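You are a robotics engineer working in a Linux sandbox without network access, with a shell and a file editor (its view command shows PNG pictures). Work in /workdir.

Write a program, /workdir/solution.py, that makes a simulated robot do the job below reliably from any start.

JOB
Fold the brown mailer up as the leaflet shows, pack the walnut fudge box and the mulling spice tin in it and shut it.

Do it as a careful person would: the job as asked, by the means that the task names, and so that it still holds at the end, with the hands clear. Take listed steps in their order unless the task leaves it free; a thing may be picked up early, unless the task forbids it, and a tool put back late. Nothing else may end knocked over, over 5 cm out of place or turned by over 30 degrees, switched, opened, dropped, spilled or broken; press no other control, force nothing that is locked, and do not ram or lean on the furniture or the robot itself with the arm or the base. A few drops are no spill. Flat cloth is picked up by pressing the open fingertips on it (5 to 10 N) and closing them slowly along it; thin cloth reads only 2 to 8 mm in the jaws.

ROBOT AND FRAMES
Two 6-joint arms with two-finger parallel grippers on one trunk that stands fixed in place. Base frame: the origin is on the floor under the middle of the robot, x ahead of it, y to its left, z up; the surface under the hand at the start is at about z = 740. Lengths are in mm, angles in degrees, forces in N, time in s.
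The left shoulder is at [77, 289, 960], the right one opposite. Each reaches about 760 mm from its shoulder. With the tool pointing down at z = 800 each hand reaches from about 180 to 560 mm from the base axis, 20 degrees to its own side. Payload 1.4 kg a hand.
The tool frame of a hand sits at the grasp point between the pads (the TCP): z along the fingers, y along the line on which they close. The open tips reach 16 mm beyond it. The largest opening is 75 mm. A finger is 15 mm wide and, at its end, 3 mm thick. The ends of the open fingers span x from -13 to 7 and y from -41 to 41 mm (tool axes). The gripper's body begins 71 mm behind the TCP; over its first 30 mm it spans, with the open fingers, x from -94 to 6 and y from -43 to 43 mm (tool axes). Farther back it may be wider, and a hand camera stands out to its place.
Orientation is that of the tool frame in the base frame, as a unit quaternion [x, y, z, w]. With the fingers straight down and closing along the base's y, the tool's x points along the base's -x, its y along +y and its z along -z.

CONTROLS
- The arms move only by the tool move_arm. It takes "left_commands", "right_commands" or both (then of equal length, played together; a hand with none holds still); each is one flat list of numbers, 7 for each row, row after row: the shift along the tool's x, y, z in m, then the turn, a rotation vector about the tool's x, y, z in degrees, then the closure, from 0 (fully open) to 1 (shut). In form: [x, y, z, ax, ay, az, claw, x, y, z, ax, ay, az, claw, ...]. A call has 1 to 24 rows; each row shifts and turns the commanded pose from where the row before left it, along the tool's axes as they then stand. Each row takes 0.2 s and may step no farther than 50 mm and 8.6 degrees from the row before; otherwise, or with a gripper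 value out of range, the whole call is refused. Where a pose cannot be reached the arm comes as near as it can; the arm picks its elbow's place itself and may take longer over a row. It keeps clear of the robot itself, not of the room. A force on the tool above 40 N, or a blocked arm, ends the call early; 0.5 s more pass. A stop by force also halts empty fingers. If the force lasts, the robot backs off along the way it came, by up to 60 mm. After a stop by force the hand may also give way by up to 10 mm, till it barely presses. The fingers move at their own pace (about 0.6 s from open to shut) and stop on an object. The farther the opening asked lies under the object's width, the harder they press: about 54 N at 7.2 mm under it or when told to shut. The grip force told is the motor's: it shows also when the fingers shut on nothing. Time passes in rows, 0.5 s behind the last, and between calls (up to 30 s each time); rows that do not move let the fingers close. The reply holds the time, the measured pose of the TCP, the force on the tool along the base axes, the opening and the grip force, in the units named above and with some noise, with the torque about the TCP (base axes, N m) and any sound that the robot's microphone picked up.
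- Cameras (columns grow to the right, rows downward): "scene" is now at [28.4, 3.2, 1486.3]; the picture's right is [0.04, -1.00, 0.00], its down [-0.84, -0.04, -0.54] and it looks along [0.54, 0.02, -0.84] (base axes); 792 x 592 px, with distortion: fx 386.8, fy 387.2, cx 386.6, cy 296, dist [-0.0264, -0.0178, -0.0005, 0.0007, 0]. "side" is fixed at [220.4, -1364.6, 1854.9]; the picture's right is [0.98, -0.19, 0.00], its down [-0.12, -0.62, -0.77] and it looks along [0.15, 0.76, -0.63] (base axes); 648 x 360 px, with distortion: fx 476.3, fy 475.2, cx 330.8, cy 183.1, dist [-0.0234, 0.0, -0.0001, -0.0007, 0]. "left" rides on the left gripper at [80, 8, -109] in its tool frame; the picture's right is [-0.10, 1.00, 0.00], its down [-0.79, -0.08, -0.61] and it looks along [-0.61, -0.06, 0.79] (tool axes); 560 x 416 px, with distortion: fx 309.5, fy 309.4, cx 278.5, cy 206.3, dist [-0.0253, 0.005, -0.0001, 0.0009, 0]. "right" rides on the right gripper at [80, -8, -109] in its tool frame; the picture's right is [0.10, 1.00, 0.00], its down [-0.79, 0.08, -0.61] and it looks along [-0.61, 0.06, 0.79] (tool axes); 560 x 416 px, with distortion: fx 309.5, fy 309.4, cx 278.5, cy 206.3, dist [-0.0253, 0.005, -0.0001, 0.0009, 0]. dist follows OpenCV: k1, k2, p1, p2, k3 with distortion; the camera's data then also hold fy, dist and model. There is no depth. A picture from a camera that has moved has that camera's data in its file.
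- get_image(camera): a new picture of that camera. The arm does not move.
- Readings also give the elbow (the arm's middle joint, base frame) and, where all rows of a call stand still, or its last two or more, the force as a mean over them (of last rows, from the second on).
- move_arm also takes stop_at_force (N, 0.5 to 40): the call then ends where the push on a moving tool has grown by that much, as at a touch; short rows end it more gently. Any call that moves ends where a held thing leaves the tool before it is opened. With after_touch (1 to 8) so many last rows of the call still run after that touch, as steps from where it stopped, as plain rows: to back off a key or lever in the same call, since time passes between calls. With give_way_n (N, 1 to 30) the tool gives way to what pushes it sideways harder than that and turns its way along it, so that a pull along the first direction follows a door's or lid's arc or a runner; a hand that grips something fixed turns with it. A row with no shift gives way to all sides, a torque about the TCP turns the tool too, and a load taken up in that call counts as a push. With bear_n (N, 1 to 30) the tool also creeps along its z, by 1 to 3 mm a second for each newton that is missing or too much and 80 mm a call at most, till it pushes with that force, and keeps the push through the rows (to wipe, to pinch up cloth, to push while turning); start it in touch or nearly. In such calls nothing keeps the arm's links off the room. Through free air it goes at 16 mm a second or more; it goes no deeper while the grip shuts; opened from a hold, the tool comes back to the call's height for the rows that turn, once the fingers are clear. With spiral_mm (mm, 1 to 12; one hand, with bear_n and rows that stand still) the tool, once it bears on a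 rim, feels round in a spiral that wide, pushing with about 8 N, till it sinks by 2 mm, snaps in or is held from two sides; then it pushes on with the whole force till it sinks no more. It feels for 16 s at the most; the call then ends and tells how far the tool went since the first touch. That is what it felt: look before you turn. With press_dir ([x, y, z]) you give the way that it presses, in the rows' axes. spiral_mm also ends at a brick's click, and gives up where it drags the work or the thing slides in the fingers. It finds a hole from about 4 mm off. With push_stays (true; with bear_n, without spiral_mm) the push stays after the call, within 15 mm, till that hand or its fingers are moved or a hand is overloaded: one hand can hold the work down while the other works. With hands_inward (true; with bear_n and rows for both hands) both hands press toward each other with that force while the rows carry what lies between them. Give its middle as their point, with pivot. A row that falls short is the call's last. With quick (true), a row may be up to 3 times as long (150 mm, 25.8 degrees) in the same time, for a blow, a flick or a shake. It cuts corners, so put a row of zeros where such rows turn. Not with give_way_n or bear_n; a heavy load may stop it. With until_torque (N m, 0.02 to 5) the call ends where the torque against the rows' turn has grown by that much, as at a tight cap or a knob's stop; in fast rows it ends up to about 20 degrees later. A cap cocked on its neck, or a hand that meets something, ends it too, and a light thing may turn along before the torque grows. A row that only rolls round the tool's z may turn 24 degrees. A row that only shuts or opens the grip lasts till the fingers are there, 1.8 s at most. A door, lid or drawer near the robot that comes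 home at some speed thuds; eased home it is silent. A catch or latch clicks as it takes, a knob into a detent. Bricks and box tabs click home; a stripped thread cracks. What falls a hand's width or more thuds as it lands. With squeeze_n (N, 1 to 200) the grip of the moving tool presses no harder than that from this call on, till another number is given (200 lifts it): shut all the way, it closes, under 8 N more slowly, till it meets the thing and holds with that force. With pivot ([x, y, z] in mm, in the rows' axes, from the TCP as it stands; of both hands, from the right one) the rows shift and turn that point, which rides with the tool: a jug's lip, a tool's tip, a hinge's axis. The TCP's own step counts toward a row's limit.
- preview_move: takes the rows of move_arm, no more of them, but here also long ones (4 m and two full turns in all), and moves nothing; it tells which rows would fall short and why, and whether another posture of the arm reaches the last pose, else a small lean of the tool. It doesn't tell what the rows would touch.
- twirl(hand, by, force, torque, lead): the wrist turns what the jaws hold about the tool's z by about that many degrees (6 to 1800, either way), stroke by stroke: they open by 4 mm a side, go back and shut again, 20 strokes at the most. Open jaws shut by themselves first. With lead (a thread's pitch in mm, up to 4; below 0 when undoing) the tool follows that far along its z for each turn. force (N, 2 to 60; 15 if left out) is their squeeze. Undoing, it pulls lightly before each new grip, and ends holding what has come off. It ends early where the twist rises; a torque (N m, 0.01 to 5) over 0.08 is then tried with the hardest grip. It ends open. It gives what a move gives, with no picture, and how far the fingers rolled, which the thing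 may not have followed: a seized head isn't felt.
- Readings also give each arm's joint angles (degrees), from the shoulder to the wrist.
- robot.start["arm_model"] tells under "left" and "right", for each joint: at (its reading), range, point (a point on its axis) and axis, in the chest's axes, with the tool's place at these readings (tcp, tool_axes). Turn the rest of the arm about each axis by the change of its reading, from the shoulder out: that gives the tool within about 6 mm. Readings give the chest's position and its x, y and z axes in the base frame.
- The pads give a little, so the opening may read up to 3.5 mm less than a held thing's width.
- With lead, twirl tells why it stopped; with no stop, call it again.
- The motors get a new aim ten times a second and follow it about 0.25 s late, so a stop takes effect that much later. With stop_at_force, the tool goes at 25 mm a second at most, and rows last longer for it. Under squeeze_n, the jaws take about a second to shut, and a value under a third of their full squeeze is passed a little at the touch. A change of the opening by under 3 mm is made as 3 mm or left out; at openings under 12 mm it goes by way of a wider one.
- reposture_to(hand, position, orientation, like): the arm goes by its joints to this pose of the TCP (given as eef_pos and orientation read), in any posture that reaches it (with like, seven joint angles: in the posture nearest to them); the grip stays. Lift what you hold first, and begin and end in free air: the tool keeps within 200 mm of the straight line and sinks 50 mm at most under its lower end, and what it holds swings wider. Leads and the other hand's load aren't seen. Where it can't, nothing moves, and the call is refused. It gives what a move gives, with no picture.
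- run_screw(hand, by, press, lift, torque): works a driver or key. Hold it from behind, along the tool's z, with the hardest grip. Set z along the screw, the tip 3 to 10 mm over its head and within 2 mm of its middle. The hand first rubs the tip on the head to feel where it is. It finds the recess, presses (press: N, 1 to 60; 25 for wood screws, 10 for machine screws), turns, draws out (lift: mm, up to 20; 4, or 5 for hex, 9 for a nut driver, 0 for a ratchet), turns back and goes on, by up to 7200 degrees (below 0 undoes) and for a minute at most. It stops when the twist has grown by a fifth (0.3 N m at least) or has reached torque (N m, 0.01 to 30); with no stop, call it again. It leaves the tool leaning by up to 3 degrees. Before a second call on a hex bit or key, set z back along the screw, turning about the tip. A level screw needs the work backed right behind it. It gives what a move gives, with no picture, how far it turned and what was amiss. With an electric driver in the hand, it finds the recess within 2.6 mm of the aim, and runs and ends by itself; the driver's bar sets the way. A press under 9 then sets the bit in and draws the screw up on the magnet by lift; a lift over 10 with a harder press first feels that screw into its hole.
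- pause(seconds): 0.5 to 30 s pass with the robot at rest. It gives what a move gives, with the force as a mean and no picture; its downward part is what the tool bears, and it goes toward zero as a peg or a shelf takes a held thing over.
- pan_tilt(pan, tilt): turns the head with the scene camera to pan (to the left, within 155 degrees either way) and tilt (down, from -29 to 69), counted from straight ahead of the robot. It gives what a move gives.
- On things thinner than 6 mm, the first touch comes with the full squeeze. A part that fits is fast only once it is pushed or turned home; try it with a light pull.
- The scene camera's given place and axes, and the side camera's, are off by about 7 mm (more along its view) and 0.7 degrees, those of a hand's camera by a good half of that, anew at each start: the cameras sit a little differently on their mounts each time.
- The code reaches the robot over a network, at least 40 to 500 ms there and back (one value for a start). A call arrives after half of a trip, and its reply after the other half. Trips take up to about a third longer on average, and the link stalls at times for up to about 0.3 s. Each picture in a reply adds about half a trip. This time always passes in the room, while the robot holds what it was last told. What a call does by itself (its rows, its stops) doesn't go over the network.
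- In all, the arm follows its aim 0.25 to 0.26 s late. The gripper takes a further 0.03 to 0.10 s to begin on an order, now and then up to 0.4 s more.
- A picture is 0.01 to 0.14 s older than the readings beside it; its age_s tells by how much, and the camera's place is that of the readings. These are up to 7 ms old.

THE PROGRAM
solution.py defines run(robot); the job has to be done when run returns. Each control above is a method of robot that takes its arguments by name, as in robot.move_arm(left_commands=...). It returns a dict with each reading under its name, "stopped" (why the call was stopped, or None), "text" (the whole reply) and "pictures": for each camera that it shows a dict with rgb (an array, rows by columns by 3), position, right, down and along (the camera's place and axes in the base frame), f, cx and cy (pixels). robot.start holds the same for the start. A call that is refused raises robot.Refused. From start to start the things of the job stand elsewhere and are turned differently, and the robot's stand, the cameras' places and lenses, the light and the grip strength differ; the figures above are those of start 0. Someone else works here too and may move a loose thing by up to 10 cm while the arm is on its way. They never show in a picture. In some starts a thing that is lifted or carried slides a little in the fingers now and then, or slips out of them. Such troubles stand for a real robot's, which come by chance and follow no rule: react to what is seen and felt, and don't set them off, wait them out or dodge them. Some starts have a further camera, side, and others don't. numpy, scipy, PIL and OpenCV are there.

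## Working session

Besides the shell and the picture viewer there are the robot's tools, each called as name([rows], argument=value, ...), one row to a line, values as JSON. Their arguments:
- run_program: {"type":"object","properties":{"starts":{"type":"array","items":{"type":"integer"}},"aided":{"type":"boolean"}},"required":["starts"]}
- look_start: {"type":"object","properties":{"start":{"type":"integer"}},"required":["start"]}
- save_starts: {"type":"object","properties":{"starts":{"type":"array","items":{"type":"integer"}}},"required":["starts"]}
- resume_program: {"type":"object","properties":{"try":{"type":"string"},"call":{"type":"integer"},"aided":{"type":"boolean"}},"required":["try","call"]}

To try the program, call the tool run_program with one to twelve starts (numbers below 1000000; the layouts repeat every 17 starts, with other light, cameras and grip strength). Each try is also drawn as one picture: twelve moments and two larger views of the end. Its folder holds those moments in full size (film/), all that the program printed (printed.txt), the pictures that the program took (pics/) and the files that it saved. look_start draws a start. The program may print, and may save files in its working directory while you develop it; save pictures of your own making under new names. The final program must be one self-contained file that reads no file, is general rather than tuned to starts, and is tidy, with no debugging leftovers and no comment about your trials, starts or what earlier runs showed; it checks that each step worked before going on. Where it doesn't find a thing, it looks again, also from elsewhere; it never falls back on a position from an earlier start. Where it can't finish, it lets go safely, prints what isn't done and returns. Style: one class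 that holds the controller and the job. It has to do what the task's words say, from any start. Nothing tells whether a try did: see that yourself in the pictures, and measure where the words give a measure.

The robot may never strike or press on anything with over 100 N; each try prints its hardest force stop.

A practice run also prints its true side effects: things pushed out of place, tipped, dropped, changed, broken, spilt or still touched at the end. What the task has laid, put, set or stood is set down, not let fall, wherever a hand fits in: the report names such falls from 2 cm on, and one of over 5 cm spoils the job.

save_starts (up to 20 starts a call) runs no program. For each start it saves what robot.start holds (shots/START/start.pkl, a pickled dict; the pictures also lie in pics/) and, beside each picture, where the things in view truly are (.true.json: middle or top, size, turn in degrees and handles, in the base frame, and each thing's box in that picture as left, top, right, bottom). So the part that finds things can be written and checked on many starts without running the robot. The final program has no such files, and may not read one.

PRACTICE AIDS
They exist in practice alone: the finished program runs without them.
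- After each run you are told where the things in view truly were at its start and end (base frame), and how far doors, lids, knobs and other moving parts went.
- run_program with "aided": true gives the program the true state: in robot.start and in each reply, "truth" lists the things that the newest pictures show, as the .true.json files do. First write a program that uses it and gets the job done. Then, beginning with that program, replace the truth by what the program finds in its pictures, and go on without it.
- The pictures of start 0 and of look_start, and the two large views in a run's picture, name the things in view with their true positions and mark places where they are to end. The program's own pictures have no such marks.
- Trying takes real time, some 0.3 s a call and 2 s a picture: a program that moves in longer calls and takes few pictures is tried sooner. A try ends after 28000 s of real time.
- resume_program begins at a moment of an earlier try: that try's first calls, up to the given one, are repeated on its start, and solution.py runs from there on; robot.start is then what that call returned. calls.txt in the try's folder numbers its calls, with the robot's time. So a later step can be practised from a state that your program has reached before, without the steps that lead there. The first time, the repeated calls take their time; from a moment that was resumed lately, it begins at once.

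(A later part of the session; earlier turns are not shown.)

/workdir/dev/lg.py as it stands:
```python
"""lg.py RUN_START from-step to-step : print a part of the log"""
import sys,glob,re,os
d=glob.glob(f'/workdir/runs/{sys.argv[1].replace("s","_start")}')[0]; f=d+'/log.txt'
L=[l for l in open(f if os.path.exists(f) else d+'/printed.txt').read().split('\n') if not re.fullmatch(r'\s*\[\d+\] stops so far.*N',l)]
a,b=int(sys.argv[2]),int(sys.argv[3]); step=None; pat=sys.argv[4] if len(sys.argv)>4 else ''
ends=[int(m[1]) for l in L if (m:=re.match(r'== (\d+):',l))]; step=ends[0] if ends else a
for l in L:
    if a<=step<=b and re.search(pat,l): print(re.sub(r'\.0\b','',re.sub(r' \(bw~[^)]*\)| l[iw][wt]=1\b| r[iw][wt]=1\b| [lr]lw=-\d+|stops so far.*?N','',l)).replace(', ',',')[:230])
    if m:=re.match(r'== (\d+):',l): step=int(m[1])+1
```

```bash
cd /workdir; python3 dev/lg.py 073s17 16 17 | cut -c1-125 | grep -v drift
```

```text
## fold the right wing
   steady w=2.8 share 0.84 shift [-0.   0.5 -0. ] off[ 1.6 -1.  -1.1]
494 wing 8 box[398,5,1,0] bw=88 fw=89 liw=88 llw=98 low=90 lwt=92 lid=-6 riw=86 rlw=166 row=90 rwt=93 tf=66 | r[51,-53,111.7]
496 loose lid=-1 rlw=99 | r[18,-175,122.3] F[0,0,-1] w1 g0
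504 true  survey 0.89 off[ 2.5 -1.5 -0.6] front=89 back=89 tuck=66 feL=88 feR=88 beL=88 beR=88 outerL=90 outerR=90 wingL=96 w
== 16: call 505 t=987.4 cpu=2
## shut the lid
510 top  | r[-8,-95,66.1]/[-8,-104,59.5] F[0,-2,20] w9 g5
515 25/106 4 bw=91 lid=17 tf=112 | l[65,-32,158.6]/[-10,-32,150.1] F[-1,1,3] w73 g0 r[-8,-95,66]/[-8,-104,59.6] F[-2,-2,19] w
  [516] stopped in row 6 (left hand): the held thing left the tool
517 29/111 5 lid=21 tf=116 | l[27,-31,147.5]/[-13,-31,142.8] F[-1,1,5] w38 g6 r[-8,-94,65.6]/[-8,-103,59] F[-2,-2,20] w9 g5
518 48/113 3 lid=51 tf=110 | l[-2,-31,120.6]/[-40,-30,110] F[-2,0,3] w37 g1 r[-9,-94,65.7]/[-9,-103,59.1] F[-2,-1,21] w9 g6
519 63/114 1 lid=64 tf=114 | l[-5,-30,98.6]/[-45,-30,84.3] F[-4,1,7] w40 g2 r[-9,-94,65.7]/[-9,-103,59.1] F[0,-2,20] w9 g5
520 68/112 2 lid=71 tf=110 | l[-6,-31,91.7]/[-49,-30,74.5] F[-2,-1,5] w44 g3 r[-9,-94,65.7]/[-9,-103,59.1] F[-1,-1,20] w9 g5
521 77/102 2 lid=77 | l[-9,-32,83.3]/[-52,-31,71.2] F[-1,0,3] w42 g5 r[-9,-94,65.8]/[-9,-103,59.1] F[0,-2,20] w9 g6
522 83 lid=83 tf=96 | l[-20,-24,76]/[-72,-24,72.7] F[0,0,1] w50 g1 r[-9,-94,65.8]/[-9,-103,59.1] F[1,-1,21] w9 g6
523 shut lid=91 tf=88 | l[-35,-20,63.6]/[-88,-19,62] F[0,1,11] w50 g1 r[-8,-94,65.8]/[-9,-103,59.1] F[0,-1,20] w9 g5
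527 off  | l[-37,-25,77.3]/[-90,-24,76.6] F[0,0,-2] w50 g0
532 true  survey 0.93 off[ 2.3 -0.9 -0.7] lid=50
   lid 90 [454.1  11.6   7.2   3.3]
== 17: call 538 t=1058.3 cpu=5
```

```bash
cd /workdir; ls; wc -l src/*.py; cat dev/mk.sh
```

```text
dev
pics
runs
shots
solution.py
src
src_060
src_061
src_064
src_071
start0
tmp
  234 src/0_head.py
  238 src/1_arm.py
  243 src/2_see.py
  102 src/3_cal.py
  116 src/4_things.py
  141 src/5_fold.py
  201 src/6_sides.py
  200 src/7_lid.py
   67 src/8_job.py
 1542 total
#!/bin/bash
# usage: mk.sh experiment.py [state file]
cd /workdir; cat src/[0-8]*.py dev/harness.py > solution.py
if [ -n "$2" ]; then echo "STATE='$(cat $2)'" >> solution.py; else echo "STATE=None" >> solution.py; fi
cat $1 >> solution.py; cat src/[0-8]*.py dev/harness.py > dev/job.py; python3 -c "import ast;ast.parse(open('solution.py').read())"
```

```bash
cd /workdir; cat src/0_head.py src/1_arm.py
```

```text
"""Fold a one-piece mailer with two arms, pack two things in it and shut it.

Lengths are in mm and angles in degrees. The mailer's frame has its origin on the table under
the middle of its floor, with u toward the lid, v to the left and z up.
"""
import re
from collections import namedtuple
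from contextlib import suppress
from functools import partial
from itertools import product

import cv2
import numpy as np
from scipy.ndimage import gaussian_filter, grey_closing, map_coordinates, maximum_filter
from scipy.optimize import least_squares
from scipy.spatial.transform import Rotation

LEFT, RIGHT = 1, -1
NAME = {LEFT: 'left', RIGHT: 'right'}
TABLE = 740.0
CARD = 3.0
TRIES = 5

# The arms: the joints that move, their stiffness (N m/rad), flex (deg/N m) and play (deg).
JOINTS = [0, 1, 3, 4, 5, 6]
STIFFNESS = np.array([350, 420, 300, 18, 17, 15.])
FLEX = np.array([0, .02, .08, .2, .1, .06])
PLAY = np.array([0, 0, 0, .14, .1, .1])
STRAIGHT = 24.0  # the elbow's angle is kept above this, well short of a stretched arm
OPEN = 75.0
TIP = np.array([0, 0, 16.])
# A finger's cross sections in the tool's frame: z, least x, greatest x, thickness.
FINGER = np.array([(-50, -90, 6, 28), (-35, -50, 6, 18), (-20, -35, 6, 10), (0, -15, 6, 5), (16, -2, 5.5, 2.5)])
# The hand's outermost points in the tool's frame: open fingertips, body and camera.
HULL = np.array([(x, y * side, z) for x, y, z in ((0, 41, 16), (6, 52, -66), (-94, 52, -52), (91, 19, -98))
                 for side in (1, -1)], float)
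# What is calibrated for each arm, with its spread: joint zeros, the base's shift and tilt,
# the camera's shift and turn on its mount, and a common scale.
SPREAD = np.array([4] * 6 + [15] * 3 + [.3] * 2 + [4, 4, 6] + [.5] * 3 + [.003])
TYPICAL = np.array([0] * 9 + [-.1, -.8] + [0] * 6 + [.005])

# The panels of the left half as they lie flat: parent, a point of the crease, its axis, corners.
PANELS = {
    'floor': (None, None, None, [(-59, 98), (59, 98)]),
    'front': ('floor', (-59, 0), (0, 1), [(-121.5, 95), (-59, 95)]),
    'back': ('floor', (59, 0), (0, -1), [(59, 95), (121.5, 95)]),
    'lid': ('back', (122, 0), (0, -1), [(122, 87), (236, 87)]),
    'tuck': ('lid', (236, 0), (0, -1), [(236, 82), (277, 82), (287, 77), (291.5, 67)]),
    'front ear': ('front', (0, 95), (1, 0), [(-118, 95), (-118, 124), (-103.5, 148.3), (-62, 148.3), (-62, 95)]),
    'back ear': ('back', (0, 95), (1, 0), [(62, 95), (62, 148.3), (103.5, 148.3), (118, 124), (118, 95)]),
    'outer': ('floor', (0, 98.2), (1, 0), [(-59.5, 98), (-59.5, 161), (59.5, 161), (59.5, 98)]),
    'top': ('outer', (0, 161.3), (1, 0), [(-56, 161.3), (-56, 168.6), (56, 168.6), (56, 161.3)]),
    'inner': ('top', (0, 168.6), (1, 0), [(-56, 168.6), (-54.5, 227), (54.5, 227), (56, 168.6)]),
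    'wing': ('lid', (0, 87), (1, 0), [(124, 87), (127, 98), (133, 108.5), (143, 120), (156, 131), (172, 140),
                                      (212, 140), (228, 87)]),
}
WHOLE = ('floor', 'front', 'back', 'lid', 'tuck')
# How a side's outer wall, top and inner wall may lie when it is not locked.
SPRUNG = (52, 50, 50), (20, 55, 45), (45, 10, 10), (0, 0, 0)

# The things to pack, each with the hand that is nearer to it: its size, the map in which it stands
# out from the table, the height at which its outline shows there, and the inset of a frame printed on it.
Thing = namedtuple('Thing', 'name length width height look level frame')
THINGS = {LEFT: Thing('walnut fudge box', 110, 52, 20, 'pale', 20, 4.5),
          RIGHT: Thing('mulling spice tin', 85, 50, 18, 'red', 12, None)}

# A waypoint of a hand: its true pose, the jaws' opening, and the force that it is to bear.
Key = namedtuple('Key', 'pose width force', defaults=(None, (0, 0, 0)))


class Stuck(Exception):
    """A step that cannot be done or did not work."""


def unit(v):
    return np.asarray(v, float) / np.linalg.norm(v)


def turn(vector):
    """The rotation matrix of a rotation vector given in degrees."""
    return cv2.Rodrigues(np.radians(np.asarray(vector, float)))[0]


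def turn_of(matrix):
    """The rotation vector, in degrees, of a rotation matrix."""
    if np.trace(matrix) < 2.99:
        return np.degrees(cv2.Rodrigues(np.ascontiguousarray(matrix))[0].ravel())
    return np.degrees((matrix - matrix.T)[[2, 0, 1], [1, 2, 0]] / 2)


def rx(angle):
    return turn([angle, 0, 0])


def ry(angle):
    return turn([0, angle, 0])


def rz(angle):
    return turn([0, 0, angle])


def pose(point, axes=np.eye(3)):
    matrix = np.eye(4)
    matrix[:3, :3], matrix[:3, 3] = axes, point
    return matrix


def inverse(matrix):
    return pose(-matrix[:3, :3].T @ matrix[:3, 3], matrix[:3, :3].T)


def place(matrix, points):
    return np.asarray(points, float) @ matrix[:3, :3].T + matrix[:3, 3]


def twist(six):
    """The pose of a shift and a rotation vector."""
    return pose(six[:3], turn(six[3:]))


def twist_of(matrix):
    return np.r_[matrix[:3, 3], turn_of(matrix[:3, :3])]


def nearest_rotation(matrix):
    u, _, vt = np.linalg.svd(matrix)
    return u @ vt


def wrench(force, lever=(0, 0, 0)):
    """A force (N) with its moment (N mm) about the middle of the fingertips."""
    return np.asarray(force, float) if len(force) == 6 else np.r_[force, np.cross(lever, force)]


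def on_table(x, y, yaw=0.):
    return pose([x, y, TABLE], rz(yaw))


def grid(*axes):
    return np.stack(np.meshgrid(*axes, indexing='ij'), -1).reshape(-1, len(axes))


def raised(matrix, height):
    return pose([0, 0, height]) @ matrix


def panel_frames(folds):
    """For each (panel, side) the pose that takes its flat corners to where the folds put them."""
    frames = {('floor', 0): np.eye(4)}
    for name, (parent, point, axis, _) in list(PANELS.items())[1:]:
        for side in (0,) if name in WHOLE else (LEFT, RIGHT):
            crease = np.array([point[0], point[1] * side, CARD / 2])
            spin = turn(np.array([axis[0] * side, axis[1], 0]) * folds.get((name, side), 0))
            frames[name, side] = frames[parent, 0 if parent in WHOLE else side] @ pose(crease - spin @ crease, spin)
    return frames


def panel_corners(name, side):
    corners = np.array(PANELS[name][3], float)
    return corners * [1, side] if side else np.vstack([corners, corners[::-1] * [1, -1]])


def panels_met(eye, points, folds):
    """For each ray from the eye through a point, the number of the first panel that it meets, or -1."""
    first, nearest = np.full(len(points), -1), np.full(len(points), np.inf)
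    for number, (key, frame) in enumerate(panel_frames(folds).items()):
        start, ends = place(inverse(frame), eye), place(inverse(frame), points)
        for face in 0, CARD:
            reach = (face - start[2]) / (ends[:, 2] - start[2] + 1e-9)
            met = (reach < nearest) & (eye[2] + reach * (points[:, 2] - eye[2]) > 1)
            met &= within(panel_corners(*key), start + reach[:, None] * (ends - start))
            first[met], nearest[met] = number, reach[met]
    return first


def on_panels(folds, numbers, points):
    """Where the folds put points of the flat blank, each on the panel of its number."""
    frames = np.array(list(panel_frames(folds).values()))[numbers]
    return np.einsum('nij,nj->ni', frames[:, :3, :3], points) + frames[:, :3, 3]


def silhouette(eye, folds, spacing):
    """The mailer's outline from an eye: its points' panels, their places on the flat blank, and the way outward."""
    numbers, flat, ways = [], [], []
    for number, (key, frame) in enumerate(panel_frames(folds).items()):
        corners = panel_corners(*key)
        for a, b in zip(corners, np.roll(corners, -1, 0)):
            length = np.linalg.norm(b - a)
            for along in np.linspace(3, length - 3, int(length / spacing) + 1) if length >= 9 else []:
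                for face, sign in product((0, CARD), (1, -1)):
                    numbers.append(number)
                    flat.append([*a + (b - a) * along / length, face])
                    ways.append(sign * frame[:3, :2] @ (b - a))
    numbers, flat = np.array(numbers), np.array(flat)
    points = on_panels(folds, numbers, flat)
    outward = np.cross(ways, points - eye)
    outward /= np.linalg.norm(outward, axis=1)[:, None]
    inside, beside, beyond = (panels_met(eye, points + outward * step, folds) >= 0 for step in (-.2, .2, 7))
    keep = inside & ~beside & ~beyond & (points[:, 2] > 1)
    return numbers[keep], flat[keep], outward[keep]


def finger_surface(width):
    """Points on both fingers, in the tool's frame."""
    z = np.arange(-40., 16.5)
    low, high, thick = (np.interp(z, FINGER[:, 0], FINGER[:, k]) for k in (1, 2, 3))
    return np.vstack([np.c_[low + share * (high - low), side * (width / 2 + out * thick), z]
                      for share in (0, .5, 1) for out in (0, 1) for side in (1, -1)])


def within(corners, points):
    """Which points lie inside a convex polygon."""
    edges, offsets = np.roll(corners, -1, 0) - corners, points[:, None, :2] - corners
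    sides = edges[:, 0] * offsets[..., 1] - edges[:, 1] * offsets[..., 0]
    return (sides >= 0).all(1) | (sides <= 0).all(1)


def apart(a, b):
    """How far two poses on the table differ, at 150 mm from their middles."""
    offset = twist_of(inverse(a) @ b)
    return np.linalg.norm(offset[:2]) + 150 * abs(np.radians(offset[5]))


def side_folds(side, outer, top, inner):
    return {('outer', side): outer, ('top', side): top, ('inner', side): inner}


DOWN = np.diag([-1., 1, -1])


class MailerJob:
    """The controller of the two arms and the job that they do."""

    def __init__(self, robot):
        self.robot = robot
        self.reply = robot.start
        self.model, self.mount, self.error, self.miss = {}, {}, {}, dict.fromkeys(NAME, np.inf)
        self.command, self.key, self.joints, self.trim = {}, {}, {}, {}
        chest = np.array([0, 0, robot.start['chest position'][2]])
        for hand, name in NAME.items():
            arm = robot.start['arm_model'][name]
            self.model[hand] = dict(
                at=np.array(arm['at'], float)[JOINTS], range=np.array(arm['range'], float)[JOINTS],
                point=np.array(arm['point'], float)[JOINTS] + chest,
                axis=[unit(arm['axis'][j]) for j in JOINTS],
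                tool=pose(arm['tcp'] + chest, nearest_rotation(np.array(arm['tool_axes']).T)))
            self.mount[hand] = inverse(self.reading(hand)) @ self.given_pose(robot.start['pictures'][name])
            self.error[hand] = TYPICAL.copy()
            self.rebase(hand)
        self.scene_fix = np.eye(4)
        self.box = self.bench = self.home = on_table(370, 0)
        self.folds = dict.fromkeys(panel_frames({}), 0.)
        self.things, self.held, self.doubted, self.stowed = {}, {}, set(), set()
        self.heard, self.slipped = '', False

    # ---------------------------------------------------------------- kinematics

    def chain(self, hand, q):
        """The tool's pose as the motors would read it, with the joints' places and axes."""
        arm, matrix, points, axes = self.model[hand], np.eye(4), [], []
        for point, axis, angle in zip(arm['point'], arm['axis'], q - arm['at']):
            points.append(place(matrix, point))
            axes.append(matrix[:3, :3] @ axis)
            spin = turn(axis * angle)
            matrix = matrix @ pose(point - spin @ point, spin)
        return matrix @ arm['tool'], np.array(points), np.array(axes)

    def torques(self, hand, q, force):
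        """The joints' torques (N m) from the arm's weight and from a force on the fingertips."""
        tool, points, axes = self.chain(hand, q)
        middles = [*(points[1:4] + points[2:5]) / 2, points[5], place(tool, [-35, 0, -95])]
        weights = -9.81 * np.array([0, 1.2, 1., .45, .35, .75])
        beyond = np.cumsum(weights[::-1])[::-1]
        moments = np.cumsum((np.vstack([points[0], middles]) * weights[:, None])[::-1], 0)[::-1]
        levers = moments - points * beyond[:, None]
        weight = axes[:, 0] * levers[:, 1] - axes[:, 1] * levers[:, 0]
        load = wrench(force)
        return weight / 1000, (np.cross(axes, place(tool, TIP) - points) @ load[:3] + axes @ load[3:]) / 1000

    def sag(self, hand, q, force=(0, 0, 0)):
        """How far the links lie from the motors' angles under their load."""
        torque = sum(self.torques(hand, q, force))
        return FLEX * torque + PLAY * np.tanh(torque / .05)

    def base(self, hand, error):
        shoulder = self.model[hand]['point'][1] * [0, 0, 1]
        return pose(shoulder + error[6:9], turn([*error[9:11], 0])) @ pose(-shoulder)

    def true_pose(self, hand, q, force=(0, 0, 0)):
        error = self.error[hand]
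        return self.base(hand, error) @ self.chain(hand, q + error[:6] + self.sag(hand, q, force))[0]

    def solve(self, hand, goal, q):
        """The joint angles near q at which the motors read the goal, and how far they miss it."""
        weight, limits = np.array([1, 1, 1, 3.5, 3.5, 3.5]), self.model[hand]['range']
        for _ in range(60):
            tool, points, axes = self.chain(hand, q)
            miss = np.r_[goal[:3, 3] - tool[:3, 3], turn_of(goal[:3, :3] @ tool[:3, :3].T)] * weight
            if np.linalg.norm(miss) < .03:
                break
            jacobian = np.vstack([np.radians(np.cross(axes, tool[:3, 3] - points)).T, axes.T]) * weight[:, None]
            step = np.linalg.solve(jacobian.T @ jacobian + .008 * np.eye(6), jacobian.T @ miss)
            q = np.clip(q + step * min(1, 20 / np.abs(step).max()), limits[:, 0] - 12, limits[:, 1] + 12)
        return q, np.linalg.norm(miss)

    def motors_for(self, hand, goal, q=None, force=(0, 0, 0)):
        """The motor angles that truly bring the tool to the goal, and their least room to a limit."""
        error, limits = self.error[hand], self.model[hand]['range']
        q = np.array([20, 30, 90, 50, 90, 0.]) if q is None else q
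        links, miss = self.solve(hand, inverse(self.base(hand, error)) @ goal, q + error[:6])
        q = links - error[:6]
        q = q - self.sag(hand, q, force)
        room = min((q - limits[:, 0]).min(), (limits[:, 1] - q).min(), q[2] - STRAIGHT)
        return q, room if miss < .5 else -99

    def reaches(self, hand, goals, room):
        return all(self.motors_for(hand, goal)[1] > room for goal in goals)

    def reading(self, hand):
        name = NAME[hand]
        return pose(self.reply[name + '_eef_pos'], Rotation.from_quat(self.reply[name + '_orientation']).as_matrix())

    def motors(self, hand):
        return self.solve(hand, self.reading(hand), np.array(self.reply[NAME[hand] + '_joint angles'])[JOINTS])[0]

    def where(self, hand):
        """Where the tool truly is."""
        return self.true_pose(hand, self.motors(hand), self.key[hand].force)

    def trail(self, hand):
        """How far the fingertips are from where they were sent."""
        return np.linalg.norm(place(self.where(hand), TIP) - place(self.key[hand].pose, TIP))

    def felt(self, hand):
        return np.array(self.reply[NAME[hand] + '_ft_force'])

    def opening(self, hand):
        return self.reply[NAME[hand] + '_width']

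    # ---------------------------------------------------------------- motion

    def rebase(self, hand):
        """Go on from where the hand has got to."""
        self.command[hand], self.joints[hand], self.trim[hand] = self.reading(hand), self.motors(hand), np.zeros(6)
        width = self.key[hand].width if hand in self.key else self.opening(hand)
        self.key[hand] = Key(self.true_pose(hand, self.joints[hand]), width)

    def play(self, rows, **options):
        """Send each hand through its rows, each a waypoint with the motor angles that reach it.

        Card that slips from between the jaws does not end the move, but is noted in self.slipped."""
        count, done, self.slipped = max(map(len, rows.values())), 0, False
        while done < count:
            commands = {}
            for hand, path in rows.items():
                numbers = []
                for key, q in (path + path[-1:] * count)[done:min(done + 24, count)]:
                    give = np.degrees(self.torques(hand, q, key.force)[1] / STIFFNESS)
                    limits = self.model[hand]['range']
                    aim = self.chain(hand, np.clip(q - give + self.trim[hand], limits[:, 0] + .3, limits[:, 1] - .3))[0]
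                    step = twist_of(inverse(self.command[hand]) @ aim)
                    step /= max(1, np.linalg.norm(step[:3]) / 49, np.linalg.norm(step[3:]) / 8.4)
                    numbers += [*step[:3] / 1000, *step[3:], np.clip(1 - key.width / OPEN, 0, 1)]
                    self.command[hand], self.key[hand], self.joints[hand] = self.command[hand] @ twist(step), key, q
                commands[NAME[hand] + '_commands'] = [float(number) for number in numbers]
            try:
                self.reply = self.robot.move_arm(**commands, **options)
            except self.robot.Refused as refusal:
                self.reply = {**self.reply, 'stopped': str(refusal), 'text': ''}
            text = self.reply['text']
            self.heard += ''.join(re.findall(r'heard: (.*)', text))
            if 'left the tool' in text:
                self.slipped, done = True, done + int(re.search(r'in row (\d+)', text)[1])
                count = max(count, done + 3)
                rows = {hand: rows.get(hand, [(self.key[hand], self.joints[hand])]) for hand in NAME}
                self.command = {hand: self.reading(hand) for hand in NAME}
            elif self.reply['stopped'] or 'out of reach' in text:
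                for hand in NAME if self.reply['stopped'] else rows:
                    self.rebase(hand)
                raise Stuck(f"a move was cut short ({self.reply['stopped'] or 'out of reach'})")
            else:
                done += 24

    def rows(self, hand, keys, step, by_joints):
        """Cut the way through the waypoints into rows of about the given length."""
        path, last, q = [], self.key[hand], self.joints[hand]
        for key in keys if isinstance(keys, list) else [keys]:
            key = key if isinstance(key, Key) else Key(key)
            key = key._replace(width=last.width if key.width is None else key.width, force=wrench(key.force))
            start, (end, room) = q, self.motors_for(hand, key.pose, q, key.force)
            if room < 0 and by_joints:
                end, room = self.motors_for(hand, key.pose, None, key.force)
            if room < 0:
                raise Stuck(f'the {NAME[hand]} hand cannot reach {np.round(key.pose[:3, 3])} {np.round(end)}')
            ends = place(last.pose, TIP), place(key.pose, TIP)
            lowest = min(place(at, HULL)[:, 2].min() for at in (last.pose, key.pose)) - 8
            spin = turn_of(last.pose[:3, :3].T @ key.pose[:3, :3])
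            needs = [np.linalg.norm(ends[1] - ends[0]) / step, np.linalg.norm(spin) / min(6, step * .7),
                     np.abs(end - start).max() / 5 * by_joints, np.linalg.norm((key.force - wrench(last.force))[:3]) / 8, 1]
            for share in np.linspace(0, 1, int(np.ceil(max(needs) - 1e-6)) + 1)[1:]:
                force = (1 - share) * wrench(last.force) + share * key.force
                if by_joints:
                    q = start + share * (end - start)
                    while place(self.true_pose(hand, q), HULL)[:, 2].min() < lowest:
                        q[1] -= .5
                    goal = self.true_pose(hand, q)
                else:
                    axes = last.pose[:3, :3] @ turn(spin * share)
                    goal = pose(ends[0] + share * (ends[1] - ends[0]) - axes @ TIP, axes)
                q, room = self.motors_for(hand, goal, q, force)
                if room < 0:
                    raise Stuck(f'the {NAME[hand]} hand cannot reach {np.round(goal[:3, 3])} {np.round(q)}')
                path.append((Key(goal, last.width + share * (key.width - last.width), force), q))
            last = key
        return path

    def move(self, ways, step=8, by_joints=False, **options):
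        """Move the hands through their waypoints, in straight lines unless by_joints is set."""
        self.play({hand: self.rows(hand, keys, step, by_joints) for hand, keys in ways.items()}, **options)

    def travel(self, ways):
        """Move the hands through free air, and name their last poses outright, since rows add up to an error."""
        for hand in ways:
            self.trim[hand] = np.zeros(6)
        self.move(ways, 35, by_joints=True)
        for hand in ways:
            aim, like = self.command[hand], self.reply[NAME[hand] + '_joint angles']
            self.dbg_drift(hand)
            with suppress(self.robot.Refused):
                self.reply = self.robot.reposture_to(hand=NAME[hand], position=aim[:3, 3].tolist(), like=list(like),
                                                     orientation=Rotation.from_matrix(aim[:3, :3]).as_quat().tolist())
            self.dbg_drift(hand, True)

    def hold(self, hands, rows=2, width=None, **options):
        """Stand still for some rows, with the jaws going to the given opening."""
        keys = {hand: self.key[hand] if width is None else self.key[hand]._replace(width=width) for hand in hands}
        self.play({hand: [(key, self.joints[hand])] * rows for hand, key in keys.items()}, **options)

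    def settle(self, hands):
        """Make up for what the joints trail their command by."""
        for hand in hands:
            self.trim[hand] = np.clip(self.trim[hand] + self.joints[hand] - self.motors(hand), -3, 3)
        self.hold(hands, 1)

    def park(self, hands=(LEFT, RIGHT), width=None):
        goals = {hand: pose([280, 430 * hand, 960], DOWN) for hand in hands}
        ways = {hand: Key(goal, width) for hand, goal in goals.items() if not np.allclose(goal, self.key[hand].pose, atol=.05)}
        if ways:
            self.travel(ways)

    def spot(self, side, point, axes=DOWN, tip=TIP):
        """The tool's pose with its tip at a point of the mailer, given for the left side."""
        mirror = np.diag([1., side, 1])
        axes = mirror @ axes @ mirror
        return self.box @ pose(mirror @ point - axes @ (mirror @ tip), axes)

    def against(self, side, panel, folds, point, axes, away, gap=0., force=0., width=0.):
        """The waypoint at which the fingers, drawn from a point in the direction away, just touch a panel's outside.

        The panel, the folds, the point and the directions are given for the left side."""
        key = (panel, 0 if panel in WHOLE else LEFT)
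        frame = panel_frames({(name, 0 if name in WHOLE else LEFT): angle for name, angle in folds.items()})[key]
        surface = place(inverse(frame) @ pose(point - axes @ TIP, axes), finger_surface(width))
        way, shift = frame[:3, :3].T @ unit(away), 60.
        while shift > -60:
            moved = surface + way * shift
            if (moved[within(panel_corners(*key), moved), 2] > 0).any():
                break
            shift -= .25 if shift < 20 else 1
        goal = self.spot(side, point + unit(away) * (shift + gap), axes)
        return Key(goal, width, self.box[:3, :3] @ (unit(away) * [1, side, 1]) * force)
```

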